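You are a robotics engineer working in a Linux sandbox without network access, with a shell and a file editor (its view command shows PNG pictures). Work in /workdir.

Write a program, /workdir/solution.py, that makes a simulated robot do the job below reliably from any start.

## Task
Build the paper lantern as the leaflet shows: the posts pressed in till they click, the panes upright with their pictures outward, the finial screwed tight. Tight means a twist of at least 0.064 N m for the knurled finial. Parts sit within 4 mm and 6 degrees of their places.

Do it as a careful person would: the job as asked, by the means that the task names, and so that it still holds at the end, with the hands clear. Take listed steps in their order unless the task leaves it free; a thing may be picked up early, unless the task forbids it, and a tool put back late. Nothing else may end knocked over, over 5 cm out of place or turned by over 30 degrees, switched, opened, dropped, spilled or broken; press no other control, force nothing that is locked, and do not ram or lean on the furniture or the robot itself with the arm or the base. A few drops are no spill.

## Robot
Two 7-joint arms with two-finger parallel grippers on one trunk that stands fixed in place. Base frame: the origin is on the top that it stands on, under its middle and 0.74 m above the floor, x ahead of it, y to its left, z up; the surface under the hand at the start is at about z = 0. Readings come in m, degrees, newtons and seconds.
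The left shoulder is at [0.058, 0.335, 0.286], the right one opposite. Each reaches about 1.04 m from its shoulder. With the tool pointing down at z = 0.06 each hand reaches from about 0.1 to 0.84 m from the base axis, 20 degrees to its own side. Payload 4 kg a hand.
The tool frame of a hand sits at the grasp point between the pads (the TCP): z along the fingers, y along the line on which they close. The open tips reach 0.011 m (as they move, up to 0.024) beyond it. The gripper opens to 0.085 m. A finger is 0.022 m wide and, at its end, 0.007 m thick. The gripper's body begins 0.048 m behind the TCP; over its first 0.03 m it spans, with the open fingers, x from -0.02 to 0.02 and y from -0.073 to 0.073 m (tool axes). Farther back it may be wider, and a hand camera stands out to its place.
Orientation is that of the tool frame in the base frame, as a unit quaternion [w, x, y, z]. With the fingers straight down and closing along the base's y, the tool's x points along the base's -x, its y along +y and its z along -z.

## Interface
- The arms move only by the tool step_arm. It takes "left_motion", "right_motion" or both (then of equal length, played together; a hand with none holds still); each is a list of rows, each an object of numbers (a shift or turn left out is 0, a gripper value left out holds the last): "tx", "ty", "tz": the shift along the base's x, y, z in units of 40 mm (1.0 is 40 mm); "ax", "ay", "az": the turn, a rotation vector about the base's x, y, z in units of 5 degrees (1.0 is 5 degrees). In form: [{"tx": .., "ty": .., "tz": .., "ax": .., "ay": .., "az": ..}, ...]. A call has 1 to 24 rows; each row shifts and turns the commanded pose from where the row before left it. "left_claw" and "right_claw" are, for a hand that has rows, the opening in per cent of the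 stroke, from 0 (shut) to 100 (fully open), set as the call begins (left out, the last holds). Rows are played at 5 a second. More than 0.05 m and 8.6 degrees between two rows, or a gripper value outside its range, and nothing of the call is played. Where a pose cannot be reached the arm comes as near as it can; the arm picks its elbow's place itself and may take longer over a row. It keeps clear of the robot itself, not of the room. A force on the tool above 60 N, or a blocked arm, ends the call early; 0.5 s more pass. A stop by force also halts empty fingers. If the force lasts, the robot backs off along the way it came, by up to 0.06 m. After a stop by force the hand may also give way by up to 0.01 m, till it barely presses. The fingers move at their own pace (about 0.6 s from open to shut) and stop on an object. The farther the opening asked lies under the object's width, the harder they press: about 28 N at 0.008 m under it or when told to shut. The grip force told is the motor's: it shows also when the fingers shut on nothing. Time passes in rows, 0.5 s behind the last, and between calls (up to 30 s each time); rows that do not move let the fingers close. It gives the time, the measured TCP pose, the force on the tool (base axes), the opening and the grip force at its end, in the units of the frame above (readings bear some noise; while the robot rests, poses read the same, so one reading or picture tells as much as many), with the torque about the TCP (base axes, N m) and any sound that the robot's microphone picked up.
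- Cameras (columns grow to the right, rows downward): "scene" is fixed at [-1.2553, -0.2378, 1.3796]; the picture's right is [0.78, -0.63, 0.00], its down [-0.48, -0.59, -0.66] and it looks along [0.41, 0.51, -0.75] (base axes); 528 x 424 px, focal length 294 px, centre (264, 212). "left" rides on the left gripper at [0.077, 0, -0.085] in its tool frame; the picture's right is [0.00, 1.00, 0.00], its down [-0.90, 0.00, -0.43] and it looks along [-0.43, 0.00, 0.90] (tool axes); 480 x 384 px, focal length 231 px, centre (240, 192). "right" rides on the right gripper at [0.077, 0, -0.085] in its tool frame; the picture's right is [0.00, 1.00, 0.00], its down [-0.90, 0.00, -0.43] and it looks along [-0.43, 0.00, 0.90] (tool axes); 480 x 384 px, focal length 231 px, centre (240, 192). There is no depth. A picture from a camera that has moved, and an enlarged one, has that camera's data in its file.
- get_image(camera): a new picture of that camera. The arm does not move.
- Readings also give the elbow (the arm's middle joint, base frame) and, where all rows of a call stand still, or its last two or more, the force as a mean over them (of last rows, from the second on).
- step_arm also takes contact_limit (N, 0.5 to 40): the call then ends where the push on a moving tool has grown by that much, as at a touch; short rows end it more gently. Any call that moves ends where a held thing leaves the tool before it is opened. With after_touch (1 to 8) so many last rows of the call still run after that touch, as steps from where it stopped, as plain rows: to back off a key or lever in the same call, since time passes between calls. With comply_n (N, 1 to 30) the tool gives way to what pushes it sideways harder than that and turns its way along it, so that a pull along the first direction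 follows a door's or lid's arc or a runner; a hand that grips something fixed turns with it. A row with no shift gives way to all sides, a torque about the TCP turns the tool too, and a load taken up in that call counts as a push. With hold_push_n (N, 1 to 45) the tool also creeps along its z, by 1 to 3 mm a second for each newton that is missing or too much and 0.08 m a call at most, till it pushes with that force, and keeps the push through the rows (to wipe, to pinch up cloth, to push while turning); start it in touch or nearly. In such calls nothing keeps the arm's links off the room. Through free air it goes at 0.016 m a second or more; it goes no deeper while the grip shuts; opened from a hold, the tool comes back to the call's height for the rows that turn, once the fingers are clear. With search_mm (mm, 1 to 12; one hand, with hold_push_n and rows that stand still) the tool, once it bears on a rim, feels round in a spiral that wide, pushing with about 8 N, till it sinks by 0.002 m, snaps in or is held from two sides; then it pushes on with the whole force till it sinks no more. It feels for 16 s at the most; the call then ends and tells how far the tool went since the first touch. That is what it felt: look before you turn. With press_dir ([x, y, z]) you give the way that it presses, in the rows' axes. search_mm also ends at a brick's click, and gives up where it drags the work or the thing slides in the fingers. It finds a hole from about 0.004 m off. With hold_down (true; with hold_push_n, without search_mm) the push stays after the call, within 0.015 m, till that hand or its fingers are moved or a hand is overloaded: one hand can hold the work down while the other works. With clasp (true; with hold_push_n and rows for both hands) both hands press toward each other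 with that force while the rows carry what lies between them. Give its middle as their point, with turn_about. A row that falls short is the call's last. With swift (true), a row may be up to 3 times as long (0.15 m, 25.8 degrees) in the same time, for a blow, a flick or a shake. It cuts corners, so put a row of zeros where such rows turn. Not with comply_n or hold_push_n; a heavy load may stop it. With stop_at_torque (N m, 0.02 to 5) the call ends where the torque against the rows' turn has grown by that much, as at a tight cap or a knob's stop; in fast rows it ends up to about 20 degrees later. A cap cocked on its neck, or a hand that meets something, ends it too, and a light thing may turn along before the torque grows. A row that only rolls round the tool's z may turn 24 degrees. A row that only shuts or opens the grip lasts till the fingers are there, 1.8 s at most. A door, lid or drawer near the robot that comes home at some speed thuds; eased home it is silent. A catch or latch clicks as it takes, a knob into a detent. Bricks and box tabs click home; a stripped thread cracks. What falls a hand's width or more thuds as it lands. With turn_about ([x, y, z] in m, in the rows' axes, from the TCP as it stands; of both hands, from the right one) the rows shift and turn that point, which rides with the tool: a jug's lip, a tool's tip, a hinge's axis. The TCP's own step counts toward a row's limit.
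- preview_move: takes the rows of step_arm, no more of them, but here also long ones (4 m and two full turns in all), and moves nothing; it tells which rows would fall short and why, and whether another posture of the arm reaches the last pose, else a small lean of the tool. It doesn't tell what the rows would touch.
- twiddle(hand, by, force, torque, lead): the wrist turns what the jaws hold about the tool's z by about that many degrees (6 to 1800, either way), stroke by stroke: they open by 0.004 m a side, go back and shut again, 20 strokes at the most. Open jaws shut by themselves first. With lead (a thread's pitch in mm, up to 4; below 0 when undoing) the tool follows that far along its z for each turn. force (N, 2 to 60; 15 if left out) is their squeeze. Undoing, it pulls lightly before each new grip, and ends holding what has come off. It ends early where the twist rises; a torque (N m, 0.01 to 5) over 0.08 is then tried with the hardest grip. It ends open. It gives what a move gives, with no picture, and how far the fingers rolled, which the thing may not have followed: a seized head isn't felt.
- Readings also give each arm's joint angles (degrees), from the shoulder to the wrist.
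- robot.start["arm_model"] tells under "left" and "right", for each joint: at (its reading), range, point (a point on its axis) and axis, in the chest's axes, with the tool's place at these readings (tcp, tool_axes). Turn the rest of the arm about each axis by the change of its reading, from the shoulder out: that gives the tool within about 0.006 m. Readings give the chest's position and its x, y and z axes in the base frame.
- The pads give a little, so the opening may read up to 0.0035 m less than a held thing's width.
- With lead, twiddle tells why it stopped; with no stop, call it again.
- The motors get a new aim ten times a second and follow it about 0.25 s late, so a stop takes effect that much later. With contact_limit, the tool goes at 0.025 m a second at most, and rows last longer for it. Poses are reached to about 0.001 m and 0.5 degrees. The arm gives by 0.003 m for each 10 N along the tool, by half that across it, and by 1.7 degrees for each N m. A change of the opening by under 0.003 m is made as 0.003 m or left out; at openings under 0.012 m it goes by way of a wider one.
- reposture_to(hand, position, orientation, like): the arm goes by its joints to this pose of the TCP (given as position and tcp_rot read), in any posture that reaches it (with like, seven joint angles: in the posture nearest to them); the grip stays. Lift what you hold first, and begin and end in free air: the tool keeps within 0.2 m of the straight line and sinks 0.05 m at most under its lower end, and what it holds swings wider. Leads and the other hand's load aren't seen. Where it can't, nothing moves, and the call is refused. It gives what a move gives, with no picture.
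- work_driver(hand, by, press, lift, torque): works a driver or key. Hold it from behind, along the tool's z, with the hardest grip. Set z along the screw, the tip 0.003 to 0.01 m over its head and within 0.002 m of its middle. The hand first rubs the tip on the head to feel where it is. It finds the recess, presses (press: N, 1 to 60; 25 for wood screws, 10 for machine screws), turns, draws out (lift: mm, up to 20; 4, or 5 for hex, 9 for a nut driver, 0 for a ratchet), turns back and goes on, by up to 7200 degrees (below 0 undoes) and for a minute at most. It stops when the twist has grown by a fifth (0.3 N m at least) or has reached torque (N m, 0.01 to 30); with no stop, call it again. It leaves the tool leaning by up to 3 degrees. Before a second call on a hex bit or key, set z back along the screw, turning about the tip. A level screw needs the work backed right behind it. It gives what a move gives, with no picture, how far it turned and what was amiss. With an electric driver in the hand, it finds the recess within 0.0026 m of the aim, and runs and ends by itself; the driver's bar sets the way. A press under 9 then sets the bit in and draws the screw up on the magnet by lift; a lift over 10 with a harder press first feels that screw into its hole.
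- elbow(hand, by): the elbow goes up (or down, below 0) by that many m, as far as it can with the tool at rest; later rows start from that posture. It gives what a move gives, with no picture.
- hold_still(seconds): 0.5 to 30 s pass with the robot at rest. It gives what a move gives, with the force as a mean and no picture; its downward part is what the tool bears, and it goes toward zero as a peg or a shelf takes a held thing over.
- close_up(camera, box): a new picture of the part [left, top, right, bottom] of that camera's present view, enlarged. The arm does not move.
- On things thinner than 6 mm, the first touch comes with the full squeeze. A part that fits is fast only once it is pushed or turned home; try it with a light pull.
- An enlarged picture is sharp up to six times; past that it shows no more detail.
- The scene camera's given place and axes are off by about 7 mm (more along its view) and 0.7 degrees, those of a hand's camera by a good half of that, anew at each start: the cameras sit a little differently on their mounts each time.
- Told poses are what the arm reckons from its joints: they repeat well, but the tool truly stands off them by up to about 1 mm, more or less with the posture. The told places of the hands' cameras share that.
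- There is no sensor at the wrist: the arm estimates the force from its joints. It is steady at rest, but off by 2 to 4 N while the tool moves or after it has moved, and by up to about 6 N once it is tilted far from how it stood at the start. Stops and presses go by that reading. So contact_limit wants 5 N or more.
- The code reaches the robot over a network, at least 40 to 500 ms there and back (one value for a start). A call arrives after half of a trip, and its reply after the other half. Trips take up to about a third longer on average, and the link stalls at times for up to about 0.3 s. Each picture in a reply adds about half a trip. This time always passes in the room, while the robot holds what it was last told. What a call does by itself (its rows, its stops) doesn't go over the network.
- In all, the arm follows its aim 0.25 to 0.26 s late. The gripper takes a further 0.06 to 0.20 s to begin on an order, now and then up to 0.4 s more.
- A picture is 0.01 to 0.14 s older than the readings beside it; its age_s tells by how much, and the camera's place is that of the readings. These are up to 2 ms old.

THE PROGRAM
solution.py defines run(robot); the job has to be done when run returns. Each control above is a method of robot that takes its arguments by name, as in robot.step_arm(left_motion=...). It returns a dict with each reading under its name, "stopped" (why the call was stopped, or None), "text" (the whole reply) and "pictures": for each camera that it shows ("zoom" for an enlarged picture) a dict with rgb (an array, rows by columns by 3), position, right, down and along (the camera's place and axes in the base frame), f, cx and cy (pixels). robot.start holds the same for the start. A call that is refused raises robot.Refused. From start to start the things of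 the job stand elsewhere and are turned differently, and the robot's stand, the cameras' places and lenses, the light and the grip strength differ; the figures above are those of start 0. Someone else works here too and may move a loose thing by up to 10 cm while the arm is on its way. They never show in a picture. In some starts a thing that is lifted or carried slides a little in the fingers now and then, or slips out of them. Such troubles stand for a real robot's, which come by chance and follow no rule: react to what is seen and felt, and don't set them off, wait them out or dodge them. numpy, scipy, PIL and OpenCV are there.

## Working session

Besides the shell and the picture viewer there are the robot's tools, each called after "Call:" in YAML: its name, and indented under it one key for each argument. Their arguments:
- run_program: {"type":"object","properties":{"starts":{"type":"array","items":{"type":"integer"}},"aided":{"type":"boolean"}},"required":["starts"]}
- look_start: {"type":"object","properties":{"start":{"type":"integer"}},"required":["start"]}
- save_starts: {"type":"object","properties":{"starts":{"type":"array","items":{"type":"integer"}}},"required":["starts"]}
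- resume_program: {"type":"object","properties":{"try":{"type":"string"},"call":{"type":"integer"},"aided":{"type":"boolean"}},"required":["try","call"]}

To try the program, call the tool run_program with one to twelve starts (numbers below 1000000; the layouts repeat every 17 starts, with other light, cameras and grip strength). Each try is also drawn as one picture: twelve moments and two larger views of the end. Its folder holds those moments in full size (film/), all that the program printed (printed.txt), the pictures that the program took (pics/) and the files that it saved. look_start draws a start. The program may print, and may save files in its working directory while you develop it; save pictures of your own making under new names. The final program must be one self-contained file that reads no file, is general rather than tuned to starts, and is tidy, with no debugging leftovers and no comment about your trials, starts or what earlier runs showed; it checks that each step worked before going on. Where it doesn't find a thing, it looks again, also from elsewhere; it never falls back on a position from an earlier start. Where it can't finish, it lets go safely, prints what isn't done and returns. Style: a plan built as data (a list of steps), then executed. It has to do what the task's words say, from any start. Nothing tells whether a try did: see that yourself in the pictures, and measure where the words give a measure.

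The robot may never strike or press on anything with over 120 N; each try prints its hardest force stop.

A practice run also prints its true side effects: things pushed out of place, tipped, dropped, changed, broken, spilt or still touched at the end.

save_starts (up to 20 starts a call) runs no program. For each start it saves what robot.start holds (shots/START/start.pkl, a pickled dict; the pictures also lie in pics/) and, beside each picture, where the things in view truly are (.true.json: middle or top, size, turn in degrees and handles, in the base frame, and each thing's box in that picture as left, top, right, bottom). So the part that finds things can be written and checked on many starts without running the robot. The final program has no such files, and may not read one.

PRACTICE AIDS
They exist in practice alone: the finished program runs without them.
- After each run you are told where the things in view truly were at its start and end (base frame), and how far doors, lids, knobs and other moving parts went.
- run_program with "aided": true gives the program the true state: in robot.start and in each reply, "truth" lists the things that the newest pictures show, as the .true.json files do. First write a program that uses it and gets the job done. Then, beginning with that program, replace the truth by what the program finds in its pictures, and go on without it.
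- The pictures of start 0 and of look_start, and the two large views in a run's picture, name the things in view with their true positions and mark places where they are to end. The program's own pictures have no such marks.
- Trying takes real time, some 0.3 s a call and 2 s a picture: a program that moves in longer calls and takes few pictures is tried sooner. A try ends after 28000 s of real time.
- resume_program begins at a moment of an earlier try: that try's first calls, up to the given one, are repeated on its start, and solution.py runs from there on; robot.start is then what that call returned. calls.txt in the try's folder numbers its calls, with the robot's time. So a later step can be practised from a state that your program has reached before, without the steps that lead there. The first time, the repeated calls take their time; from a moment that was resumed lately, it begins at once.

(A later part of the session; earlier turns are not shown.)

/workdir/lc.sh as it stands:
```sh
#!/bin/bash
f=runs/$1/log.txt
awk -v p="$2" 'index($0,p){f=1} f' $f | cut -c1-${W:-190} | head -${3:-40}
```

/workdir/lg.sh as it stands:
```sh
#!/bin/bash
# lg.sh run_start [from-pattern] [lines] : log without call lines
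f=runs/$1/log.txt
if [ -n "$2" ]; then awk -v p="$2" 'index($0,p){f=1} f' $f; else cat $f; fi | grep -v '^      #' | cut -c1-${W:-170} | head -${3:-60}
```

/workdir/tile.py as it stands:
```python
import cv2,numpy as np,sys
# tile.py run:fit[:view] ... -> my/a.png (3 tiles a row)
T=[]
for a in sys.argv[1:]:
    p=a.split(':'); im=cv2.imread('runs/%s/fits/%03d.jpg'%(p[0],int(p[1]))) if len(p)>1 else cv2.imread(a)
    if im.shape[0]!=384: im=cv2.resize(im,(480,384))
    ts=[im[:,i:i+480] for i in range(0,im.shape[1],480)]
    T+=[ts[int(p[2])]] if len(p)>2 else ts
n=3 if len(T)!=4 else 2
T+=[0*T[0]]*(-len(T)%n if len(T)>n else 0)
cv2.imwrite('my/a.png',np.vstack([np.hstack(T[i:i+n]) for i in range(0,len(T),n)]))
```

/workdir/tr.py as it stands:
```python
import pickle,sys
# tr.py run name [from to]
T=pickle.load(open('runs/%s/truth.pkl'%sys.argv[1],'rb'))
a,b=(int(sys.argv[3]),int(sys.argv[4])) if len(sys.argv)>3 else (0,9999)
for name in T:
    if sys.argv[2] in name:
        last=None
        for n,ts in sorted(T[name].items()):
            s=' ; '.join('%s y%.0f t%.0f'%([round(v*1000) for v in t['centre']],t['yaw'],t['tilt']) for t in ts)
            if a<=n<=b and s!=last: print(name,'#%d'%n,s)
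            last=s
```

Call:
run_program:
  starts: [174,178,179,180,184,186]
  aided: true

```text
start 174: the program ran to its end; ended at 1186 s after 737 calls; force stops 0; side effects: none; picture: runs/025_start174/film.png
truly, at the start (base frame, m): battery tea light middle [0.424, -0.031, 0.019], turned 100.0 degrees; star pane middle [0.246, 0.296, 0.058], turned -85.0 degrees; tree pane middle [0.182, 0.174, 0.058], turned -85.0 degrees; moon pane middle [0.172, 0.289, 0.058], turned -85.0 degrees; house pane middle [0.262, 0.181, 0.058], turned -85.0 degrees; lantern roof middle [0.414, -0.256, 0.029], turned -87.0 degrees; grooved post middle [0.239, -0.281, 0.069], turned -83.0 degrees; grooved post middle [0.299, -0.274, 0.069], turned -83.0 degrees; grooved post middle [0.246, -0.34, 0.069], turned -83.0 degrees; grooved post middle [0.306, -0.333, 0.069], turned -83.0 degrees; leaflet middle [0.604, -0.02, 0.133], turned -90.0 degrees; post rack middle [0.272, -0.307, 0.011], turned -83.0 degrees; lantern base middle [0.3, 0.0, 0.013], turned -90.0 degrees; folded pink t-shirt middle [0.539, 0.335, 0.031], turned 91.0 degrees; folded pink t-shirt middle [0.54, 0.344, 0.01], turned 89.0 degrees
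truly, at the end (base frame, m): battery tea light middle [0.301, 0.0, 0.039], turned 65.0 degrees; star pane middle [0.255, 0.0, 0.078], turned -90.0 degrees; tree pane middle [0.299, -0.044, 0.078], turned 0.0 degrees; moon pane middle [0.301, 0.046, 0.078], turned 180.0 degrees; house pane middle [0.346, 0.001, 0.078], turned 90.0 degrees; lantern roof middle [0.3, 0.0, 0.153], turned -89.0 degrees; grooved post middle [0.345, 0.045, 0.073], turned -90.0 degrees; grooved post middle [0.255, -0.045, 0.073], turned -90.0 degrees; grooved post middle [0.345, -0.045, 0.073], turned -90.0 degrees; grooved post middle [0.255, 0.045, 0.073], turned -89.0 degrees; knurled finial middle [0.3, 0.0, 0.188], turned 104.0 degrees; teal pen cap middle [0.501, -0.674, 0.036], turned 90.0 degrees; pink t-shirt middle [0.528, 0.684, 0.03], its own corners (two of the hem, then the upper outer ends) [[0.563, 0.672, 0.002], [0.554, 0.614, 0.002], [0.573, 0.651, 0.023], [0.494, 0.683, 0.002]], the middle of its top edge [0.496, 0.62, 0.002], 21% lying open
setting in the tea light: the tea light has left the fingers
sliding in the house pane: the house pane has left the fingers
putting on the roof: the roof has left the fingers
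putting on the finial: the finial has left the fingers
The lantern is built.

start 178: the program ran to its end; ended at 3578 s after 1687 calls; force stops 0; side effects: none; picture: runs/025_start178/film.png
truly, at the start (base frame, m): battery tea light middle [0.323, -0.302, 0.019], turned -164.0 degrees; star pane middle [0.355, 0.394, 0.058], turned -108.0 degrees; tree pane middle [0.249, 0.306, 0.058], turned -108.0 degrees; moon pane middle [0.284, 0.417, 0.058], turned -108.0 degrees; house pane middle [0.325, 0.282, 0.058], turned -108.0 degrees; lantern roof middle [0.422, -0.115, 0.029], turned -88.0 degrees; grooved post middle [0.249, -0.11, 0.069], turned -83.0 degrees; grooved post middle [0.309, -0.103, 0.069], turned -83.0 degrees; grooved post middle [0.256, -0.17, 0.069], turned -83.0 degrees; grooved post middle [0.315, -0.163, 0.069], turned -83.0 degrees; knurled finial middle [0.32, -0.016, 0.012], turned 34.0 degrees; leaflet middle [0.604, 0.08, 0.133], turned -90.0 degrees; lantern base middle [0.3, 0.1, 0.013], turned -90.0 degrees; post rack middle [0.282, -0.137, 0.011], turned -83.0 degrees; pane rack middle [0.302, 0.35, 0.011], turned -108.0 degrees; folded pink t-shirt middle [0.539, 0.435, 0.031], turned 91.0 degrees
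truly, at the end (base frame, m): battery tea light middle [0.302, 0.094, 0.038], turned 0.0 degrees; star pane middle [0.355, 0.394, 0.058], turned -108.0 degrees; tree pane middle [0.249, 0.306, 0.058], turned -108.0 degrees; moon pane middle [0.284, 0.417, 0.058], turned -108.0 degrees; house pane middle [0.325, 0.282, 0.058], turned -108.0 degrees; lantern roof middle [0.422, -0.115, 0.029], turned -88.0 degrees; grooved post middle [0.255, 0.055, 0.073], turned -89.0 degrees; grooved post middle [0.255, 0.145, 0.073], turned -89.0 degrees; grooved post middle [0.345, 0.055, 0.073], turned -90.0 degrees; grooved post middle [0.345, 0.145, 0.073], turned -90.0 degrees; knurled finial middle [0.431, 0.271, 0.016], turned -103.0 degrees; teal pen cap middle [0.501, -0.574, 0.036], turned 90.0 degrees; leaflet middle [0.296, -0.785, 0.133], turned 90.0 degrees; folded pink t-shirt middle [0.539, 0.435, 0.031], turned 91.0 degrees; peg board middle [0.53, -0.6, 0.012], turned 90.0 degrees; brass ring middle [0.56, -0.574, 0.016], turned 90.0 degrees
setting in the tea light: the tea light has left the fingers
solution.py:1972: RuntimeWarning: invalid value encountered in matmul
  tool = shift(*sky + depth * ray - tips[tips[:, 2] < tips[:, 2].min() + MM].mean(axis=0)) @ attitude
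solution.py:87: RuntimeWarning: invalid value encountered in matmul
  result = turn(*spin) @ pose
setting in the tea light: no hand can bring the tea light to its place
setting in the tea light: no hand can bring the tea light to its place
setting in the tea light: no hand can bring the tea light to its place
setting in the tea light: no hand can bring the tea light to its place
setting in the tea light: no hand can bring the tea light to its place
setting in the tea light: no hand can bring the tea light to its place
setting in the tea light: no hand can bring the tea light to its place
setting in the tea light: no hand can bring the tea light to its place
setting in the tea light: no hand can bring the tea light to its place
Not done: setting in the tea light; finding the panes; sliding in the house pane; sliding in the moon pane; sliding in the tree pane; sliding in the star pane; putting on the roof; putting on the finial; screwing the finial tight; standing clear

start 179: the program ran to its end; ended at 2634 s after 1592 calls; force stops 0; side effects: none; picture: runs/025_start179/film.png
truly, at the start (base frame, m): battery tea light middle [0.423, -0.183, 0.019], turned 80.0 degrees; star pane middle [0.204, 0.207, 0.058], turned -64.0 degrees; tree pane middle [0.189, 0.07, 0.058], turned -64.0 degrees; moon pane middle [0.137, 0.174, 0.058], turned -64.0 degrees; house pane middle [0.26, 0.105, 0.058], turned -64.0 degrees; lantern roof middle [0.413, -0.332, 0.029], turned -170.0 degrees; grooved post middle [0.201, -0.294, 0.069], turned -63.0 degrees; grooved post middle [0.254, -0.267, 0.069], turned -63.0 degrees; grooved post middle [0.228, -0.347, 0.069], turned -63.0 degrees; grooved post middle [0.281, -0.32, 0.069], turned -63.0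 degrees; knurled finial middle [0.253, -0.437, 0.012], turned -125.0 degrees; leaflet middle [0.604, -0.12, 0.133], turned -90.0 degrees; lantern base middle [0.3, -0.1, 0.013], turned -90.0 degrees; post rack middle [0.241, -0.307, 0.011], turned -63.0 degrees; folded pink t-shirt middle [0.539, 0.235, 0.031], turned 91.0 degrees; folded pink t-shirt middle [0.54, 0.244, 0.01], turned 89.0 degrees
truly, at the end (base frame, m): battery tea light middle [0.301, -0.101, 0.039], turned 28.0 degrees; star pane middle [0.255, -0.099, 0.078], turned -90.0 degrees; tree pane middle [0.301, -0.145, 0.078], turned 0.0 degrees; moon pane middle [0.3, -0.055, 0.078], turned 180.0 degrees; house pane middle [0.345, -0.099, 0.078], turned 90.0 degrees; lantern roof middle [0.368, -0.286, 0.025], turned 172.0 degrees; grooved post middle [0.255, -0.145, 0.073], turned -90.0 degrees; grooved post middle [0.345, -0.055, 0.073], turned -91.0 degrees; grooved post middle [0.255, -0.055, 0.073], turned -90.0 degrees; grooved post middle [0.345, -0.145, 0.073], turned -91.0 degrees; knurled finial middle [0.41, -0.611, 0.016], turned 59.0 degrees; pink t-shirt middle [0.529, 0.584, 0.03], its own corners (two of the hem, then the upper outer ends) [[0.563, 0.572, 0.002], [0.554, 0.514, 0.002], [0.573, 0.551, 0.023], [0.494, 0.583, 0.002]], the middle of its top edge [0.496, 0.52, 0.002], 21% lying open; teal pen cap middle [0.501, -0.774, 0.036], turned 90.0 degrees
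setting in the tea light: the tea light has left the fingers
sliding in the moon pane: the moon pane has left the fingers
putting on the roof: the roof has left the fingers
putting on the roof: no hand can bring the roof to its place
putting on the roof: no hand can bring the roof to its place
putting on the roof: no hand can bring the roof to its place
putting on the roof: no hand can bring the roof to its place
putting on the roof: no hand can bring the roof to its place
putting on the roof: no hand can bring the roof to its place
putting on the roof: no hand can bring the roof to its place
putting on the roof: no hand can bring the roof to its place
putting on the roof: no hand can bring the roof to its place
Not done: putting on the roof; putting on the finial; screwing the finial tight; standing clear

start 180: the program ran to its end; ended at 1159 s after 569 calls; force stops 0; side effects: none; picture: runs/025_start180/film.png
truly, at the start (base frame, m): battery tea light middle [0.446, -0.02, 0.019], turned 62.0 degrees; star pane middle [0.246, 0.321, 0.058], turned -74.0 degrees; tree pane middle [0.207, 0.189, 0.058], turned -74.0 degrees; moon pane middle [0.175, 0.301, 0.058], turned -74.0 degrees; house pane middle [0.284, 0.212, 0.058], turned -74.0 degrees; lantern roof middle [0.419, -0.251, 0.029], turned -89.0 degrees; grooved post middle [0.252, -0.141, 0.069], turned -110.0 degrees; grooved post middle [0.308, -0.161, 0.069], turned -110.0 degrees; grooved post middle [0.231, -0.197, 0.069], turned -110.0 degrees; grooved post middle [0.288, -0.218, 0.069], turned -110.0 degrees; leaflet middle [0.604, -0.02, 0.133], turned -90.0 degrees; post rack middle [0.27, -0.179, 0.011], turned -110.0 degrees; lantern base middle [0.3, 0.0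, 0.013], turned -90.0 degrees; folded pink t-shirt middle [0.539, 0.335, 0.031], turned 91.0 degrees; folded pink t-shirt middle [0.54, 0.343, 0.01], turned 89.0 degrees; pane rack middle [0.227, 0.255, 0.011], turned -74.0 degrees
truly, at the end (base frame, m): battery tea light middle [0.301, -0.001, 0.039], turned 162.0 degrees; star pane middle [0.256, 0.0, 0.078], turned -90.0 degrees; tree pane middle [0.301, -0.045, 0.078], turned 0.0 degrees; moon pane middle [0.301, 0.045, 0.078], turned -180.0 degrees; house pane middle [0.345, -0.001, 0.078], turned 90.0 degrees; lantern roof middle [0.3, 0.0, 0.153], turned -90.0 degrees; grooved post middle [0.345, -0.045, 0.073], turned -90.0 degrees; grooved post middle [0.255, -0.045, 0.073], turned -90.0 degrees; grooved post middle [0.345, 0.045, 0.073], turned -90.0 degrees; grooved post middle [0.255, 0.045, 0.073], turned -90.0 degrees; knurled finial middle [0.3, 0.0, 0.188], turned 62.0 degrees; teal pen cap middle [0.501, -0.674, 0.036], turned 90.0 degrees; pink t-shirt middle [0.529, 0.683, 0.03], its own corners (two of the hem, then the upper outer ends) [[0.564, 0.672, 0.002], [0.554, 0.614, 0.002], [0.573, 0.651, 0.023], [0.494, 0.683, 0.002]], the middle of its top edge [0.496, 0.62, 0.002], 21% lying open
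setting in the tea light: the tea light has left the fingers
sliding in the tree pane: the tree pane has left the fingers
putting on the roof: the roof has left the fingers
putting on the finial: the finial has left the fingers
The lantern is built.

start 184: the program ran to its end; ended at 1581 s after 1232 calls; force stops 2, the hardest at 78 N; side effects: none; picture: runs/025_start184/film.png
truly, at the start (base frame, m): battery tea light middle [0.186, -0.1, 0.019], turned -40.0 degrees; star pane middle [0.317, 0.275, 0.058], turned -125.0 degrees; tree pane middle [0.19, 0.222, 0.058], turned -125.0 degrees; house pane middle [0.256, 0.177, 0.058], turned -125.0 degrees; lantern roof middle [0.42, -0.187, 0.029], turned -89.0 degrees; grooved post middle [0.258, -0.25, 0.069], turned -95.0 degrees; grooved post middle [0.317, -0.256, 0.069], turned -95.0 degrees; grooved post middle [0.252, -0.31, 0.069], turned -95.0 degrees; grooved post middle [0.312, -0.316, 0.069], turned -95.0 degrees; leaflet middle [0.604, -0.02, 0.133], turned -90.0 degrees; lantern base middle [0.3, 0.0, 0.013], turned -90.0 degrees; folded pink t-shirt middle [0.539, 0.335, 0.031], turned 91.0 degrees; post rack middle [0.285, -0.283, 0.011], turned -95.0 degrees; pane rack middle [0.253, 0.249, 0.011], turned -125.0 degrees; folded pink t-shirt middle [0.54, 0.344, 0.01], turned 89.0 degrees; teal pen cap middle [0.501, -0.674, 0.036], turned 90.0 degrees
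truly, at the end (base frame, m): battery tea light middle [0.301, 0.0, 0.039], turned -102.0 degrees; star pane middle [0.46, 0.18, 0.001], turned -11.0 degrees; tree pane middle [0.301, -0.045, 0.078], turned 0.0 degrees; moon pane middle [0.3, 0.045, 0.078], turned -180.0 degrees; house pane middle [0.345, 0.0, 0.078], turned 90.0 degrees; lantern roof middle [0.42, -0.187, 0.029], turned -89.0 degrees; grooved post middle [0.345, -0.044, 0.073], turned -90.0 degrees; grooved post middle [0.255, -0.045, 0.073], turned -89.0 degrees; grooved post middle [0.345, 0.046, 0.073], turned -89.0 degrees; grooved post middle [0.255, 0.045, 0.073], turned -90.0 degrees; knurled finial middle [0.45, -0.421, 0.016], turned 90.0 degrees; leaflet middle [0.604, -0.02, 0.133], turned -90.0 degrees; lantern base middle [0.3, 0.0, 0.013], turned -90.0 degrees; pane rack middle [0.251, 0.25, 0.011], turned -125.0 degrees; folded pink t-shirt middle [0.539, 0.336, 0.031], turned 90.0 degrees
setting in the tea light: the tea light has left the fingers
setting in the tea light: the tea light does not sit in its place
sliding in the moon pane: the moon pane does not sit in its place
sliding in the star pane: the star pane has left the fingers
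sliding in the star pane: the left hand did not arrive: stopped in row 1 (right hand): the held thing left the tool; the commanded pose is now the measured one
sliding in the star pane: no hand gets at the star pane
sliding in the star pane: no hand gets at the star pane
sliding in the star pane: the fingers missed the star pane
sliding in the star pane: no hand gets at the star pane
sliding in the star pane: the left hand did not arrive: out of reach
sliding in the star pane: the right hand did not arrive: out of reach
sliding in the star pane: reposture_to was refused: it found no way there; nothing moved
sliding in the star pane: reposture_to was refused: it found no way there; nothing moved
letting go: reposture_to was refused: it found no way there; nothing moved
letting go: reposture_to was refused: it found no way there; nothing moved
letting go: reposture_to was refused: it found no way there; nothing moved
letting go: reposture_to was refused: it found no way there; nothing moved
letting go: reposture_to was refused: it found no way there; nothing moved
letting go: reposture_to was refused: it found no way there; nothing moved
letting go: reposture_to was refused: it found no way there; nothing moved
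letting go: reposture_to was refused: it found no way there; nothing moved
letting go: reposture_to was refused: it found no way there; nothing moved
letting go: reposture_to was refused: it found no way there; nothing moved
Not done: sliding in the star pane; putting on the roof; putting on the finial; screwing the finial tight; standing clear

start 186: the program ran to its end; ended at 2309 s after 1197 calls; force stops 0; side effects: lantern light on the floor; picture: runs/025_start186/film.png
truly, at the start (base frame, m): battery tea light middle [0.46, 0.009, 0.019], turned 78.0 degrees; star pane middle [0.261, 0.261, 0.058], turned -87.0 degrees; tree pane middle [0.194, 0.141, 0.058], turned -87.0 degrees; moon pane middle [0.187, 0.257, 0.058], turned -87.0 degrees; house pane middle [0.274, 0.146, 0.058], turned -87.0 degrees; lantern roof middle [0.385, -0.231, 0.029], turned -109.0 degrees; grooved post middle [0.158, -0.34, 0.069], turned -58.0 degrees; grooved post middle [0.209, -0.308, 0.069], turned -58.0 degrees; grooved post middle [0.19, -0.39, 0.069], turned -58.0 degrees; grooved post middle [0.241, -0.358, 0.069], turned -58.0 degrees; leaflet middle [0.604, -0.07, 0.133], turned -90.0 degrees; folded pink t-shirt middle [0.539, 0.285, 0.031], turned 91.0 degrees; folded pink t-shirt middle [0.54, 0.294, 0.01], turned 89.0 degrees; lantern base middle [0.3, -0.05, 0.013], turned -90.0 degrees; post rack middle [0.2, -0.349, 0.011], turned -58.0 degrees; pane rack middle [0.227, 0.201, 0.011], turned -87.0 degrees
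truly, at the end (base frame, m): battery tea light middle [-0.102, -0.564, -0.721], turned -90.0 degrees; star pane middle [0.261, 0.261, 0.058], turned -87.0 degrees; tree pane middle [0.194, 0.141, 0.058], turned -87.0 degrees; moon pane middle [0.187, 0.257, 0.058], turned -87.0 degrees; house pane middle [0.274, 0.146, 0.058], turned -87.0 degrees; lantern roof middle [0.385, -0.231, 0.029], turned -109.0 degrees; grooved post middle [0.255, -0.005, 0.073], turned -90.0 degrees; grooved post middle [0.345, -0.095, 0.073], turned -90.0 degrees; grooved post middle [0.345, -0.005, 0.073], turned -179.0 degrees; grooved post middle [0.255, -0.095, 0.073], turned -89.0 degrees; knurled finial middle [0.37, 0.13, 0.016], turned -63.0 degrees; pink t-shirt middle [0.529, 0.634, 0.03], its own corners (two of the hem, then the upper outer ends) [[0.563, 0.622, 0.002], [0.554, 0.564, 0.002], [0.573, 0.601, 0.023], [0.494, 0.633, 0.002]], the middle of its top edge [0.496, 0.57, 0.002], 21% lying open; teal pen cap middle [0.501, -0.724, 0.036], turned 90.0 degrees
pressing in post 2: the post has left the fingers
setting in the tea light: the tea light has left the fingers
setting in the tea light: the tea light does not sit in its place
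setting in the tea light: the tea light is nowhere to be seen
setting in the tea light: the tea light is nowhere to be seen
setting in the tea light: the tea light is nowhere to be seen
setting in the tea light: the tea light is nowhere to be seen
setting in the tea light: the tea light is nowhere to be seen
setting in the tea light: the tea light is nowhere to be seen
setting in the tea light: the tea light is nowhere to be seen
setting in the tea light: the tea light is nowhere to be seen
Not done: setting in the tea light; finding the panes; sliding in the house pane; sliding in the moon pane; sliding in the tree pane; sliding in the star pane; putting on the roof; putting on the finial; screwing the finial tight; standing clear
```

```bash
cd /workdir && W=190 ./lg.sh 025_start178 'DROP tea' 34 | grep -v search; python3 tr.py 025_start178 tea | tail -8; echo; W=190 ./lg.sh 025_start179 'DROP roof' 26| grep -v search; python3 tr.py 025_start179 roof | tail -5; python3 tr.py 025_start186 tea | tail -6
```

```text
   DROP tea light (289.0 7.2 152.9|y-0.1 t0.2) share 0.74
   TROUBLE t458 the tea light has left the fingers
   track059 t464 tea light 0.92 (293.7 113.9 39.4|y-4.6 t94.0) [294.  95.  38.] r0.22 views 2 call 280 cpu1.9 true [([0.294, 0.094, 0.038], 91)]
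   track060 t477 tea light 0.89 (293.5 112.9 39.3|y2.3 t92.4) [294.  94.  39.] r0.07 views 3 call 289 cpu3.7 true [([0.294, 0.094, 0.038], 91)]
   TROUBLE t477 no hand can take the tea light where it is
  > rearrange tea light t477
   TROUBLE t477 no hand can take the tea light where it is
   TROUBLE t477 no hand can take the tea light where it is
  > drag_clear tea light t477
   track061 t540 tea light 0.89 (298.6 114.3 39.3|y1.0 t91.7) [299.  95.  39.] r0.22 views 2 call 312 cpu2.1 true [([0.3, 0.094, 0.039], 91)]
   track062 t554 tea light 0.93 (299.0 113.7 39.2|y-1.6 t91.9) [300.  95.  39.] r0.07 views 3 call 321 cpu3.7 true [([0.3, 0.094, 0.039], 91)]
   TROUBLE t554 no hand can take the tea light where it is
  > rearrange tea light t554
   TROUBLE t554 no hand can take the tea light where it is
   TROUBLE t554 no hand can take the tea light where it is
  > drag_clear tea light t554
   track063 t605 tea light 0.78 (304.3 115.0 37.7|y-0.1 t90.3) [305.  96.  38.] r0.22 views 2 call 341 cpu2.1 true [([0.306, 0.095, 0.039], 91)]
   track064 t623 tea light 0.92 (305.7 114.8 38.5|y-1.1 t92.1) [306.  96.  38.] r0.07 views 3 call 351 cpu4.0 true [([0.306, 0.095, 0.039], 91)]
   TROUBLE t623 no hand can take the tea light where it is
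  > rearrange tea light t623
   TROUBLE t623 no hand can take the tea light where it is
   TROUBLE t623 no hand can take the tea light where it is
  > drag_clear tea light t623
   track065 t672 tea light 0.82 (304.6 115.6 39.2|y-1.8 t92.0) [305.  97.  39.] r0.22 views 2 call 371 cpu2.0 true [([0.306, 0.096, 0.039], 91)]
battery tea light #1596 [306, 94, 38] y5 t91
battery tea light #1597 [295, 92, 38] y0 t91
battery tea light #1627 [295, 92, 38] y0 t90
battery tea light #1628 [293, 93, 38] y-2 t91
battery tea light #1659 [294, 93, 38] y-2 t91
battery tea light #1660 [294, 93, 38] y-1 t90
battery tea light #1661 [302, 94, 38] y0 t91
teal pen cap #17 [501, -574, 36] y90 t0

   DROP roof (356.4 -216.4 141.0|y5.2 t0.4) share 0.64
   TROUBLE t728 the roof has left the fingers
   track098 t735 roof 0.93 (380.4 -288.9 47.1|y81.7 t142.4) [ 363. -286.   25.] r0.22 views 2 call 499 cpu2.6 true [([0.362, -0.286, 0.025], 143)]
   fit099 t743 roof 0.09 (387.9 -299.9 0.0|y17.5 t0.0) | roof[-1.6,-2.3,0,0,0,-2.0] cpu0.1
   track100 t747 roof 0.93 (379.5 -288.7 48.3|y-98.2 t142.6) [ 362. -286.   26.] r0.13 views 3 call 508 cpu3.5 true [([0.362, -0.286, 0.025], 143)]
   TROUBLE t747 no hand can take the roof where it is
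  > rearrange roof t747
   TROUBLE t747 no hand can take the roof where it is
   TROUBLE t747 no hand can take the roof where it is
  > drag_clear roof t747
   track101 t770 roof 0.96 (381.0 -288.9 48.3|y81.8 t142.8) [ 364. -286.   26.] r0.22 views 2 call 521 cpu2.6 true [([0.363, -0.286, 0.025], 143)]
   fit102 t779 roof 0.21 (366.5 -291.0 0.1|y81.9 t0.0) | roof[-8.8,-0.8,0.1,0,0,-4.1] cpu0.1
   track103 t784 roof 0.96 (380.1 -288.5 48.4|y-98.1 t142.7) [ 363. -286.   26.] r0.13 views 3 call 530 cpu3.6 true [([0.363, -0.286, 0.025], 143)]
   TROUBLE t784 no hand can take the roof where it is
  > rearrange roof t784
   TROUBLE t784 no hand can take the roof where it is
   TROUBLE t784 no hand can take the roof where it is
  > drag_clear roof t784
   track104 t807 roof 0.96 (381.4 -288.9 48.1|y-98.2 t142.8) [ 365. -286.   26.] r0.22 views 2 call 543 cpu2.3 true [([0.363, -0.286, 0.025], 143)]
   fit105 t815 roof 0.14 (369.7 -295.7 0.0|y0.8 t0.0) | roof[-6.1,-5.4,0,0,0,0.8] cpu0.1
   track106 t820 roof 0.96 (380.5 -288.4 48.6|y-8.2 t142.7) [ 364. -286.   26.] r0.13 views 3 call 552 cpu3.5 true [([0.363, -0.286, 0.025], 143)]
   TROUBLE t820 no hand can take the roof where it is
  > rearrange roof t820
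lantern roof #1550 [365, -286, 25] y172 t149
lantern roof #1551 [368, -286, 25] y172 t143
lantern roof #1571 [367, -286, 25] y172 t144
lantern roof #1572 [365, -286, 26] y172 t150
lantern roof #1573 [368, -286, 25] y172 t143
battery tea light #321 [247, -52, 45] y128 t0
battery tea light #352 [248, -52, 45] y128 t0
battery tea light #354 [248, -53, 45] y128 t0
battery tea light #355 [-132, -271, -657] y62 t158
battery tea light #356 [-102, -564, -721] y-90 t0
teal pen cap #2 [501, -724, 36] y90 t0
```

```bash
cd /workdir && W=190 ./lg.sh 025_start186 'DROP tea' 34 | grep -v search;  W=230 ./lc.sh 025_start186 'DROP tea' 200 | grep -E '#3(4[89]|5[0-6]) ' 
```

```text
   DROP tea light (300.6 -49.7 169.0|y59.8 t0.0) share 0.94
   TROUBLE t423 the tea light has left the fingers
   fit052 t436 tea light 0.95 (301.0 -58.1 24.1|y0.0 t10.5) base 0.86  post 0.78  post 0.84  post 0.91  post 0.90  | base[-0.8,-1.9,-0.4,-0.3,0.1,0.2] View[-0.4,-1.0,-0.9,-0.1,0.1,0] tea l[0
   TROUBLE t436 the tea light does not sit in its place
   TROUBLE t436 no hand can take the tea light where it is
  > rearrange tea light t436
   TROUBLE t436 no hand can take the tea light where it is
   TROUBLE t436 no hand can take the tea light where it is
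  > drag_clear tea light t436
   track053 t487 tea light 0.79 (293.3 -47.7 41.3|y129.0 t137.6) [282. -54.  27.] r0.22 views 2 call 275 cpu2.0 true [([0.291, -0.051, 0.043], 14)]
   track054 t501 tea light 0.98 (287.1 -51.0 24.7|y-19.6 t14.0) [292. -51.  43.] r0.07 views 3 call 284 cpu3.8 true [([0.291, -0.051, 0.043], 14)]
   TROUBLE t501 no hand can take the tea light where it is
  > rearrange tea light t501
   TROUBLE t501 no hand can take the tea light where it is
   TROUBLE t501 no hand can take the tea light where it is
  > drag_clear tea light t501
   track055 t550 tea light 0.94 (248.5 -51.8 24.3|y-33.0 t1.4) [248. -52.  43.] r0.22 views 2 call 303 cpu2.1 true []
   track056 t576 tea light 0.92 (247.1 -51.8 26.4|y-93.6 t0.1) [247. -52.  45.] r0.07 views 3 call 315 cpu4.0 true []
   TROUBLE t576 no hand can take the tea light where it is
  > rearrange tea light t576
   TROUBLE t576 no hand can take the tea light where it is
   TROUBLE t576 no hand can take the tea light where it is
  > drag_clear tea light t576
   track057 t618 tea light 0.94 (249.8 -51.2 24.1|y117.2 t1.0) [250. -51.  43.] r0.22 views 2 call 332 cpu2.2 true []
   track058 t650 tea light 0.93 (248.3 -52.1 26.4|y-100.5 t0.2) [248. -52.  45.] r0.07 views 3 call 346 cpu4.2 true []
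      #348 t662.5 step r n13  P[369.5, -570.0, 420.4] F[-0.6, 1.0, 0.7] w85.2/0 J-3,11,44,76,-6,95,-44 
      #350 t668.3 step l n24 {'left_claw': 0.0} P[290.6, 197.3, 287.9] F[1.0, -1.1, -2.3] w0.0/32 J1,11,-39,103,8,85,46 
      #351 t672.7 step l n19 {'left_claw': 0.0} P[237.9, -50.4, 119.3] F[-1.0, 3.9, -0.6] w0.0/33 J51,46,-52,107,63,75,72 
      #352 t673.9 step l n3  P[238.3, -51.2, 86.3] F[-0.9, 3.2, 3.8] w0.0/32 J52,49,-51,109,67,73,68 
      #353 t675.1 step l n10 {'contact_limit': 5.0} P[237.9, -51.2, 86.2] F[-1.2, 1.7, -0.4] w0.0/32 J53,49,-51,109,67,73,68 stopped in row 3 (left hand): the force on the tool changed by as much as was asked; the commanded pose n
      #354 t676.5 step l n4 {'hold_push_n': 7} P[238.4, -51.4, 86.1] F[-1.5, 4.5, 7.7] w0.0/32 J52,49,-51,109,67,73,68 
      #355 t681.9 step l n24 {'hold_push_n': 7} P[171.5, -119.2, 51.7] F[-2.3, 0.9, 0.2] w0.0/32 J65,58,-48,96,66,77,65 heard: thud
      #356 t684.8 step l n11 {'hold_push_n': 7} P[140.8, -149.3, 27.6] F[-0.7, -0.2, 1.3] w0.0/32 J71,62,-46,89,66,78,65 
```

```bash
cd /workdir && W=170 ./lg.sh 025_start184 'STEP sliding in the moon' 400 | grep -v 'search\|home_in' | awk '/grasp/{if(g++>0)next} !/grasp/{g=0} {print}' | head -120
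```

```text
STEP sliding in the moon pane t575 call 307
   grasp moon pane left pick (261.9 318.0 103.7|y56.2 t164.1) strain 0.40 place (297.4 45.6 127.1|y179.9 t165.2) strain 0.18 cpu1.5
   fit061 t593 moon pane 0.94 (253.0 319.7 4.4|y143.7 t3.9) | moon [0.7,1.1,0.1,0,1.1,-1.2] cpu0.0
   fit062 t597 moon pane 0.90 (254.1 319.8 4.4|y144.8 t3.3) | moon [-0.3,-0.7,0,0,0.5,1.1] cpu0.0
   fit063 t611 base 0.95 (298.3 0.5 1.6|y-0.4 t0.3) post 0.71  post 0.87  post 0.81  post 0.89  | base[-1.2,0.5,0,0,0,-0.2] cpu0.1
   meas064 t618 moon pane 0.78 (297.3 46.8 151.7|y-90.9 t0.3) 0.78/0.70/0.78/0.60/0.57 inhand [0.7, 0.9, -2.7] [-0.1, 0.1, 0.4] base (298.2 0.9 1.4|y-0.2 t0.2) views 2
   fit065 t635 moon pane 0.95 (298.8 46.5 26.1|y-90.4 t0.9) base 0.74  post 0.93  post 0.75  post 0.76  post 0.91  | base[0.3,-0.2,-0.2,0,-0.1,-0.1] View[-1.5,0.1,-0.8,0.
  > read_snow moon pane t635
   snow doubtful False (298.8 46.5 26.1|y89.6 t0.9)
   fit066 t654 moon pane 0.74 (300.1 45.8 26.0|y-90.6 t0.1) base 0.33  post 0.86  post 0.89  post 0.90  post 0.90  | base[1.4,0.4,-0.1,-0.3,-0.2,-0.1] View[-0.6,2.1,-0.5,
  > read_snow moon pane t654
   snow doubtful False (300.1 45.8 26.0|y89.4 t0.1)
   TROUBLE t654 the moon pane does not sit in its place
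   grasp moon pane right pick (300.0 45.9 126.0|y179.4 t179.9) strain 0.11 place (300.1 46.6 127.0|y-0.3 t179.7) strain 0.00 cpu1.5
   fit067 t674 moon pane 0.91 (300.1 45.4 26.1|y90.1 t0.1) | moon [0,-0.4,0,0,0,0.7] cpu0.0
   fit068 t679 moon pane 0.93 (299.8 45.9 26.1|y90.2 t0.1) | moon [-0.3,0.4,0,0,0,0.1] cpu0.0
   fit069 t694 base 0.89 (300.6 0.4 1.2|y0.4 t0.3) post 0.68  post 0.78  post 0.80  post 0.86  | base[0.7,-0.7,0,0,0,0.8] cpu0.1
   meas070 t700 moon pane 0.78 (303.0 45.2 164.9|y-89.3 t0.5) 0.74/0.74/0.78/0.61/0.58 inhand [1.9, 0.1, -15.4] [0.4, 0.3, -0.4] base (300.9 0.4 1.2|y0.2 t0.2) views 2
   meas071 t705 moon pane 0.74 (301.2 44.8 134.8|y-90.0 t0.6) 0.74/0.71/0.75/0.69/0.59 inhand [1.3, 0.6, -0.5] [0.1, 0.4, -0.2] base (300.6 0.5 1.4|y0.3 t0.2) views 2
   meas072 t711 moon pane 0.76 (301.2 45.7 149.8|y-90.1 t0.2) 0.76/0.71/0.76/0.59/0.63 inhand [1.3, 0.6, -0.8] [0.1, 0.4, -0.1] base (301.2 0.6 1.4|y0.2 t0.3) views 2
   fit073 t729 moon pane 0.94 (300.5 45.2 26.7|y-89.8 t0.3) base 0.76  post 0.76  post 0.80  post 0.91  post 0.92  | base[-0.3,-0.2,0.5,0,0,0.1] View[-0.3,-0.7,0.8,-0.1,0
  > read_snow moon pane t729
   snow doubtful False (300.5 45.2 26.7|y-89.8 t0.3)
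STEP sliding in the tree pane t729 call 384
   grasp tree pane right pick (193.5 221.0 104.7|y54.8 t175.1) strain 0.00 place (300.6 -44.9 127.8|y-179.7 t179.7) strain 0.27 cpu0.6
   fit074 t737 tree pane 0.92 (185.4 225.1 5.1|y-35.3 t5.2) | tree [0.1,0.8,0,0,-0.2,-0.1] cpu0.0
   fit075 t743 tree pane 0.93 (185.3 224.7 5.2|y-35.3 t5.3) | tree [-0.2,0.4,0,0,-0.2,0] cpu0.0
   fit076 t753 base 0.82 (300.0 1.3 1.9|y0.2 t0.3) post 0.68  post 0.76  post 0.81  post 0.67  | base[-0.9,0.9,0,0,0,-0.1] cpu0.1
   meas077 t760 tree pane 0.89 (300.0 -43.3 150.6|y90.3 t0.4) 0.91/0.91/0.91/0.61/0.58 inhand [1.0, 0.6, -1.6] [0.3, 0.2, 0.2] base (299.7 1.1 1.6|y0.2 t0.1) views 2
   fit078 t779 tree pane 0.96 (300.2 -45.2 26.4|y90.4 t0.7) base 0.91  post 0.76  post 0.91  post 0.83  post 0.72  | base[0.2,-0.1,0,-0.1,0.1,0.1] View[-0.5,0.5,-0.2,-0.2
  > read_snow tree pane t779
   snow doubtful False (300.2 -45.2 26.4|y90.4 t0.7)
STEP sliding in the star pane t779 call 414
   grasp star pane left pick (317.0 275.7 104.7|y-125.3 t179.0) strain 0.50 place (254.8 0.8 127.5|y-89.6 t179.9) strain 0.00 cpu1.0
   fit079 t799 star pane 0.94 (318.9 274.4 4.8|y-35.9 t3.9) | star [2.1,0,0,0,2.9,-0.6] cpu0.0
   fit080 t806 star pane 0.93 (320.0 275.2 4.9|y-35.9 t4.0) | star [-0.4,-1.2,0.1,0,0.1,-0.1] cpu0.0
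   DROP star pane (276.8 91.9 151.8|y-11.8 t0.2) share 0.69
   TROUBLE t817 the star pane has left the fingers
   fit081 t824 pane rack 0.89 (251.4 249.6 -0.3|y144.3 t0.0) | pane [-0.8,-0.6,-0.1,0,0,-0.4] cpu0.1
   fit082 t827  |  cpu0.0
   track083 t835 star pane 0.80 (304.2 74.0 1.4|y-31.5 t90.3) [315. 125.   1.] r0.22 views 2 call 448 cpu1.7 true [([0.315, 0.131, 0.001], 90)]
   track084 t856 star pane 0.98 (304.1 78.9 -0.1|y155.9 t89.9) [314. 130.  -0.] r0.11 views 3 call 459 cpu2.8 true [([0.315, 0.131, 0.001], 90)]
  > read_snow star pane t856
   snow doubtful False (304.1 78.9 -0.1|y155.9 t89.9)
   TROUBLE t856 no hand can take the star pane where it is
  > regroove star pane t856
   TROUBLE t856 no hand can take the star pane where it is
  > hand_round star pane t856
   grasp star pane right pick (314.5 130.1 12.7|y78.5 t179.7) strain 0.00 place (314.5 130.1 112.7|y78.5 t179.7) strain 0.00 cpu0.1
   fit085 t873 star pane 0.96 (305.4 79.2 1.0|y102.7 t89.5) | star [0.9,0.4,1.5,0.4,-0.1,0.6] cpu0.0
   fit086 t878 star pane 0.96 (305.7 79.1 1.8|y101.7 t89.6) | star [0.2,-0.1,0.6,-0.1,0,0] cpu0.0
  > present right t884
   fit087 t898 star pane 0.82 (420.5 -38.3 243.4|y92.3 t45.4) | star [-0.5,1.3,-0.3,1.7,-0.1,0.1] cpu0.1
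   fit088 t898 star pane 0.75 (420.5 -43.7 238.0|y92.3 t45.3) | star [3.8,1.3,-0.3,1.7,-0.1,0.1] cpu0.1
   fit089 t898 star pane 0.69 (420.8 -28.2 253.3|y92.4 t45.2) | star [1.6,1.4,-0.3,1.7,0.1,-0.1] cpu0.1
   grasp star pane left pick (421.0 32.9 313.7|y0.9 t134.6) strain 0.00 place (254.8 0.8 127.5|y-89.6 t179.9) strain 0.00 cpu0.5
   TROUBLE t898 no hand can take the star pane where it is
  > regroove star pane t898
   grasp star pane left pick (421.0 32.9 313.7|y0.9 t134.6) strain 0.00 place (254.8 0.8 127.5|y-89.6 t179.9) strain 0.00 cpu0.6
   TROUBLE t974 the left hand did not arrive: stopped in row 1 (right hand): the held thing left the tool; the commanded pose is now the measured one
   fit090 t996 pane rack 0.98 (251.4 249.5 -0.1|y144.3 t0.0) | pane [0,-0.1,0.2,0,0,0] cpu0.1
   fit091 t999  |  cpu0.0
   track092 t1012 star pane 0.97 (434.4 36.3 2.3|y-75.9 t91.0) [410.  82.   1.] r0.22 views 2 call 670 cpu1.6 true [([0.409, 0.082, 0.001], 90)]
   track093 t1033 star pane 0.97 (432.6 34.9 -0.3|y-34.0 t90.2) [408.  81.  -1.] r0.11 views 3 call 681 cpu3.0 true [([0.409, 0.082, 0.001], 90)]
  > read_snow star pane t1033
   snow doubtful False (432.6 34.9 -0.3|y-34.0 t90.2)
   TROUBLE t1033 no hand can take the star pane where it is
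  > regroove star pane t1033
   TROUBLE t1033 no hand can take the star pane where it is
  > hand_round star pane t1033
   TROUBLE t1033 no hand can take the star pane where it is
  > drag_clear star pane t1033
   track094 t1078 star pane 0.13 (529.1 248.7 0.9|y87.4 t88.6) [527. 301.   2.] r0.22 views 2 call 699 cpu1.8 true [([0.425, 0.138, 0.001], 90)]
   track095 t1087 star pane 0.26 (488.3 256.6 8.6|y-125.2 t91.8) [486. 309.   7.] r0.22 views 4 call 705 cpu2.9 true [([0.425, 0.138, 0.001], 90)]
   track096 t1138 star pane 0.98 (448.7 91.5 0.1|y-125.2 t90.2) [425. 138.  -0.] r0.11 views 3 call 733 cpu3.2 true [([0.425, 0.138, 0.001], 90)]
  > read_snow star pane t1138
   snow doubtful False (448.7 91.5 0.1|y-125.2 t90.2)
   TROUBLE t1138 no hand can take the star pane where it is
  > regroove star pane t1138
   TROUBLE t1138 no hand can take the star pane where it is
  > hand_round star pane t1138
   TROUBLE t1138 no hand can take the star pane where it is
  > drag_clear star pane t1138
   TROUBLE t1138 the star pane cannot be slid clear
   TROUBLE t1138 no hand gets at the star pane
   fit097 t1153 pane rack 0.98 (251.1 249.4 -0.4|y144.3 t0.0) | pane [-0.3,-0.1,-0.2,0,0,0] cpu0.1
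   fit098 t1155  |  cpu0.0
   track099 t1163 star pane 0.97 (448.6 92.1 1.8|y-70.0 t91.2) [424. 138.   1.] r0.22 views 2 call 750 cpu1.9 true [([0.425, 0.138, 0.001], 90)]
   track100 t1178 star pane 0.92 (448.1 91.5 -0.1|y4.5 t90.1) [424. 138.  -0.] r0.11 views 3 call 759 cpu3.2 true [([0.425, 0.138, 0.001], 90)]
  > read_snow star pane t1178
   snow doubtful False (448.1 91.5 -0.1|y4.5 t90.1)
   TROUBLE t1178 no hand can take the star pane where it is
  > regroove star pane t1178
   TROUBLE t1178 no hand can take the star pane where it is
  > hand_round star pane t1178
   TROUBLE t1178 no hand can take the star pane where it is
  > drag_clear star pane t1178
   TROUBLE t1178 the star pane cannot be slid clear
   TROUBLE t1178 no hand gets at the star pane
   fit101 t1193 pane rack 0.98 (251.1 249.4 -0.4|y144.3 t0.0) | pane [0.1,0,0,0,0,0] cpu0.1
   fit102 t1196  |  cpu0.0
   track103 t1203 star pane 0.97 (448.6 92.0 1.8|y-63.9 t91.1) [425. 138.   1.] r0.22 views 2 call 776 cpu1.7 true [([0.425, 0.138, 0.001], 90)]
   track104 t1218 star pane 0.90 (448.1 91.4 0.2|y3.6 t90.1) [424. 138.   0.] r0.11 views 3 call 785 cpu3.1 true [([0.425, 0.138, 0.001], 90)]
  > read_snow star pane t1218
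   snow doubtful False (448.1 91.4 0.2|y3.6 t90.1)
   TROUBLE t1218 no hand can take the star pane where it is
  > regroove star pane t1218
   TROUBLE t1218 no hand can take the star pane where it is
  > hand_round star pane t1218
   grasp star pane left pick (424.0 137.8 12.8|y-62.6 t179.8) strain 0.40 place (424.0 137.8 112.8|y-62.6 t179.8) strain 0.00 cpu0.1
   fit105 t1227 star pane 0.96 (448.2 92.4 1.7|y-74.0 t90.8) | star [0,1.0,0.9,-0.8,0,0] cpu0.0
   fit106 t1232 star pane 0.96 (448.5 92.2 1.9|y-105.3 t90.2) | star [0.3,-0.3,0.7,0.4,0.3,0] cpu0.0
   TROUBLE t1241 the fingers missed the star pane
   fit107 t1250 pane rack 0.89 (251.3 249.1 -0.4|y144.3 t0.0) | pane [0.2,-0.2,-0.1,0,0,0] cpu0.1
   fit108 t1254  |  cpu0.0
   track109 t1262 star pane 0.97 (453.7 93.4 2.2|y-64.9 t91.3) [429. 140.   1.] r0.22 views 2 call 813 cpu1.9 true [([0.429, 0.14, 0.001], 90)]
   track110 t1277 star pane 0.90 (453.1 93.0 -0.0|y30.5 t90.0) [429. 139.  -0.] r0.11 views 3 call 822 cpu3.3 true [([0.429, 0.14, 0.001], 90)]
  > read_snow star pane t1277
   snow doubtful False (453.1 93.0 -0.0|y30.5 t90.0)
   TROUBLE t1277 no hand can take the star pane where it is
```

```bash
cd /workdir && W=400 ./lc.sh 025_start184 'fit089' 400 | grep -v '   grasp' | awk '/preview/{p++; if(p<4)print; next} {if(p>3)print "   ...",p,"previews"; p=0; print}' | cut -c1-260 | head -24; grep -n "passed its limit" runs/025_start184/log.txt | cut -c1-250;  W=170 ./lg.sh 025_start184 'track110' 400 | grep -v 'search\|home_in\|no hand can\|regroove' | awk '/grasp/{if(g++>0)next} !/grasp/{g=0} {print}' | head -50
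```

```text
   fit089 t898 star pane 0.69 (420.8 -28.2 253.3|y92.4 t45.2) | star [1.6,1.4,-0.3,1.7,0.1,-0.1] cpu0.1
      #480 preview: left : row 1, 2, 3, 4, 5 (row 1: joint 6 at its end; short by 0.015 m and 11.0 degrees; another posture of the
      #481 preview: left : row 2, 3, 4, 5, 6, 7 (row 2: joint 6 at its end; short by 0.028 m and 20.0 degrees; another posture of 
      #482 preview: left : row 2, 3, 4, 5, 6, 7 (row 2: joint 6 at its end; short by 0.034 m and 22.0 degrees; another posture of 
   ... 104 previews
   TROUBLE t898 no hand can take the star pane where it is
  > regroove star pane t898
      #588 preview: left : row 1, 2, 3, 4, 5 (row 1: joint 6 at its end; short by 0.015 m and 11.0 degrees; another posture of the
      #589 preview: left : row 2, 3, 4, 5, 6, 7 (row 2: joint 6 at its end; short by 0.028 m and 20.0 degrees; another posture of 
      #590 preview: left : row 2, 3, 4, 5, 6, 7 (row 2: joint 6 at its end; short by 0.034 m and 22.0 degrees; another posture of 
   ... 60 previews
      #649 t974.5 step l n8 {'left_claw': 28.7} P[243.8, -53.4, 455.1] F[-1.9, -0.4, -0.1] w31.9/3 J65,16,-29,70,37,102,73 stopped in row 1 (right hand): the held thing left the tool; the commanded pose is now the measured one
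   TROUBLE t974 the left hand did not arrive: stopped in row 1 (right hand): the held thing left the tool; the commanded pose is now the measured one
      #651 t980.5 step r n24  P[371.2, -546.8, 413.8] F[1.6, 0.1, -1.6] w75.3/0 J-161,-19,-101,78,-17,94,-26 
      #652 t981.7 step r n2  P[370.0, -569.1, 418.9] F[2.1, 1.2, -3.2] w75.3/0 J-169,-22,-102,74,-21,99,-28 
      #653 t988.6 repo r n0 {'hand': 'right', 'position': [0.37, -0.57, 0.42], 'orientation': [-0.0123407149398269, -0.7069990853988242, 0.7069990853988243, -0.0123407149398269], 'like': [-37.10649056662316, 9.452515373231899, 0.0, 75.36967705304409, 0.0, 93.9
      #655 t991.7 step l n9 {'left_claw': 100.0} P[193.2, 154.6, 213.2] F[2.2, 0.3, -0.4] w85.1/0 J46,1,-20,126,12,60,47 
      #658 t996.2 step l n13 {'left_claw': 100.0} P[355.3, 208.6, 211.6] F[1.8, -1.0, -1.6] w85.1/0 J26,17,5,107,-1,68,-0 
   fit090 t996 pane rack 0.98 (251.4 249.5 -0.1|y144.3 t0.0) | pane [0,-0.1,0.2,0,0,0] cpu0.1
      #661 t998.8 step l n4 {'left_claw': 100.0} P[380.4, 137.0, 242.9] F[0.7, 1.8, -2.1] w85.1/0 J34,31,2,83,2,92,7 
   fit091 t999  |  cpu0.0
      #664 t1003.9 step l n17  P[368.8, 569.9, 419.3] F[-0.1, 0.0, -0.4] w85.1/0 J-6,10,39,76,-5,94,-46 
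      #666 t1008.0 step r n13 {'right_claw': 100.0} P[445.3, -33.1, 310.5] F[-1.0, -0.2, -3.1] w85.1/0 J28,30,-30,71,25,88,-117 
      #669 t1012.5 step r n13 {'right_claw': 100.0} P[448.7, 28.6, 312.2] F[0.0, -2.0, -0.8] w85.1/0 J10,32,-57,78,32,74,-27 
1178:      #1101 t1517.7 repo l n0 {'hand': 'left', 'position': [0.37, 0.57, 0.42], 'orientation': [-0.0123407149398269, 0.7069990853988242, 0.7069990853988243, 0.0123407149398269], 'like': [-35.95722887840634, 9.387028924434382, 0.0, 75.431316253031
1219:      #1141 t1537.7 step r n2  P[438.7, 13.3, 347.0] F[1.3, 0.3, -1.7] w71.7/0 J-23,52,-93,86,27,63,32 heard: thud | stops so far: 2, the hardest at 78 N | stopped in row 2 (right hand): the force on the tool passed its limit at 60 N (the readin
   track110 t1277 star pane 0.90 (453.1 93.0 -0.0|y30.5 t90.0) [429. 139.  -0.] r0.11 views 3 call 822 cpu3.3 true [([0.429, 0.14, 0.001], 90)]
  > read_snow star pane t1277
   snow doubtful False (453.1 93.0 -0.0|y30.5 t90.0)
  > hand_round star pane t1277
  > drag_clear star pane t1277
   TROUBLE t1277 the star pane cannot be slid clear
   TROUBLE t1277 no hand gets at the star pane
   fit111 t1293 pane rack 0.98 (251.2 249.2 -0.5|y144.3 t0.0) | pane [-0.1,0.1,0,0,0,0] cpu0.1
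   fit112 t1295  |  cpu0.0
   track113 t1303 star pane 0.97 (405.1 186.1 -0.5|y-58.1 t88.7) [429. 140.   1.] r0.22 views 2 call 839 cpu1.9 true [([0.429, 0.14, 0.001], 90)]
   track114 t1317 star pane 0.90 (453.1 92.7 -0.0|y39.1 t90.0) [429. 139.   0.] r0.11 views 3 call 848 cpu3.2 true [([0.429, 0.14, 0.001], 90)]
  > read_snow star pane t1317
   snow doubtful False (453.1 92.7 -0.0|y39.1 t90.0)
  > hand_round star pane t1317
   grasp star pane left pick (428.8 139.0 12.8|y-62.3 t179.8) strain 0.37 place (428.8 139.0 112.8|y-62.3 t179.8) strain 0.00 cpu0.1
   fit115 t1326 star pane 0.96 (453.3 93.8 2.1|y-74.1 t90.8) | star [0.1,1.0,1.4,-0.9,-0.1,0] cpu0.0
   fit116 t1331 star pane 0.02 (450.5 92.4 2.8|y-121.7 t90.8) | star [-2.6,-1.3,0.6,-0.6,1.1,-0.2] cpu0.0
   fit117 t1340 pane rack 0.93 (251.7 249.3 -0.4|y144.3 t0.0) | pane [0.4,0.1,0.1,0,0,0] cpu0.1
   fit118 t1344  |  cpu0.0
   track119 t1352 star pane 0.97 (405.0 120.6 1.5|y-61.2 t91.2) [382. 168.   0.] r0.22 views 2 call 870 cpu1.9 true [([0.382, 0.167, 0.001], 90)]
   track120 t1366 star pane 0.94 (404.2 119.4 0.1|y-70.0 t90.2) [381. 166.  -0.] r0.11 views 3 call 879 cpu3.1 true [([0.382, 0.167, 0.001], 90)]
  > read_snow star pane t1366
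   snow doubtful False (404.2 119.4 0.1|y-70.0 t90.2)
   grasp star pane right pick (381.4 166.5 12.6|y115.9 t179.8) strain 0.00 place (381.4 166.5 112.6|y115.9 t179.8) strain 0.00 cpu0.1
   fit121 t1390 star pane 0.96 (405.9 120.4 0.9|y143.0 t89.4) | star [1.2,0.7,1.6,0.6,0.6,0.6] cpu0.0
   fit122 t1395 star pane 0.96 (406.6 119.9 1.8|y158.5 t89.6) | star [0.7,-0.5,0.6,-0.2,-0.1,0] cpu0.0
  > present right t1401
   fit123 t1415 star pane 0.91 (420.4 -36.9 243.9|y90.4 t45.8) | star [0.3,0.4,-0.4,0.2,-0.6,0.1] cpu0.1
   fit124 t1415 star pane 0.76 (420.4 -42.2 238.4|y90.5 t45.6) | star [4.7,0.4,-0.4,0.2,-0.5,0] cpu0.1
   fit125 t1415 star pane 0.69 (420.8 -26.7 253.6|y92.3 t45.6) | star [2.4,0.8,-0.2,1.5,-0.4,0] cpu0.1
   grasp star pane left pick (420.4 34.7 313.7|y0.2 t134.2) strain 0.00 place (254.8 0.8 127.5|y-89.6 t179.9) strain 0.00 cpu0.5
   fit126 t1502 star pane 0.90 (420.3 -36.1 242.4|y89.5 t45.3) | star [-0.6,-0.3,1.2,-0.7,0.4,-0.2] cpu0.0
   TROUBLE t1512 the left hand did not arrive: out of reach
  > present right t1512
   TROUBLE t1522 the right hand did not arrive: out of reach
  > present right t1522
   TROUBLE t1526 reposture_to was refused: it found no way there; nothing moved
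  > present right t1526
   TROUBLE t1531 reposture_to was refused: it found no way there; nothing moved
STEP letting go t1531 call 1127
  > put_away right t1531
   TROUBLE t1538 the star pane has left the fingers
   TROUBLE t1539 the star pane has left the fingers
   TROUBLE t1543 reposture_to was refused: it found no way there; nothing moved
   TROUBLE t1547 reposture_to was refused: it found no way there; nothing moved
   TROUBLE t1551 reposture_to was refused: it found no way there; nothing moved
   TROUBLE t1555 reposture_to was refused: it found no way there; nothing moved
   TROUBLE t1559 reposture_to was refused: it found no way there; nothing moved
   TROUBLE t1563 reposture_to was refused: it found no way there; nothing moved
   TROUBLE t1568 reposture_to was refused: it found no way there; nothing moved
```

```bash
cd /workdir && W=170 ./lg.sh 025_start184 'STEP finding the panes' 4; python3 tile.py 025_start184:$(W=170 ./lg.sh 025_start184 'STEP finding the panes' 4 | grep 'house pane' | head -1 | cut -c7-9)
```

```text
STEP finding the panes t502 call 266
   fit054 t515 pane rack 0.77 (252.2 250.2 -0.2|y144.7 t0.0) | pane [-3.3,5.0,-0.2,0,0,0.2] cpu0.0
   fit055 t519 house pane 0.96 (252.5 178.5 6.1|y144.6 t3.6) moon pane 0.97  tree pane 0.95  star pane 0.94  | house[-2.0,0.3,0.2,0.4,-3.6,-0.1] moon [0.1,-0.2,-1.4,0.1,-
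STEP sliding in the house pane t519 call 277
```

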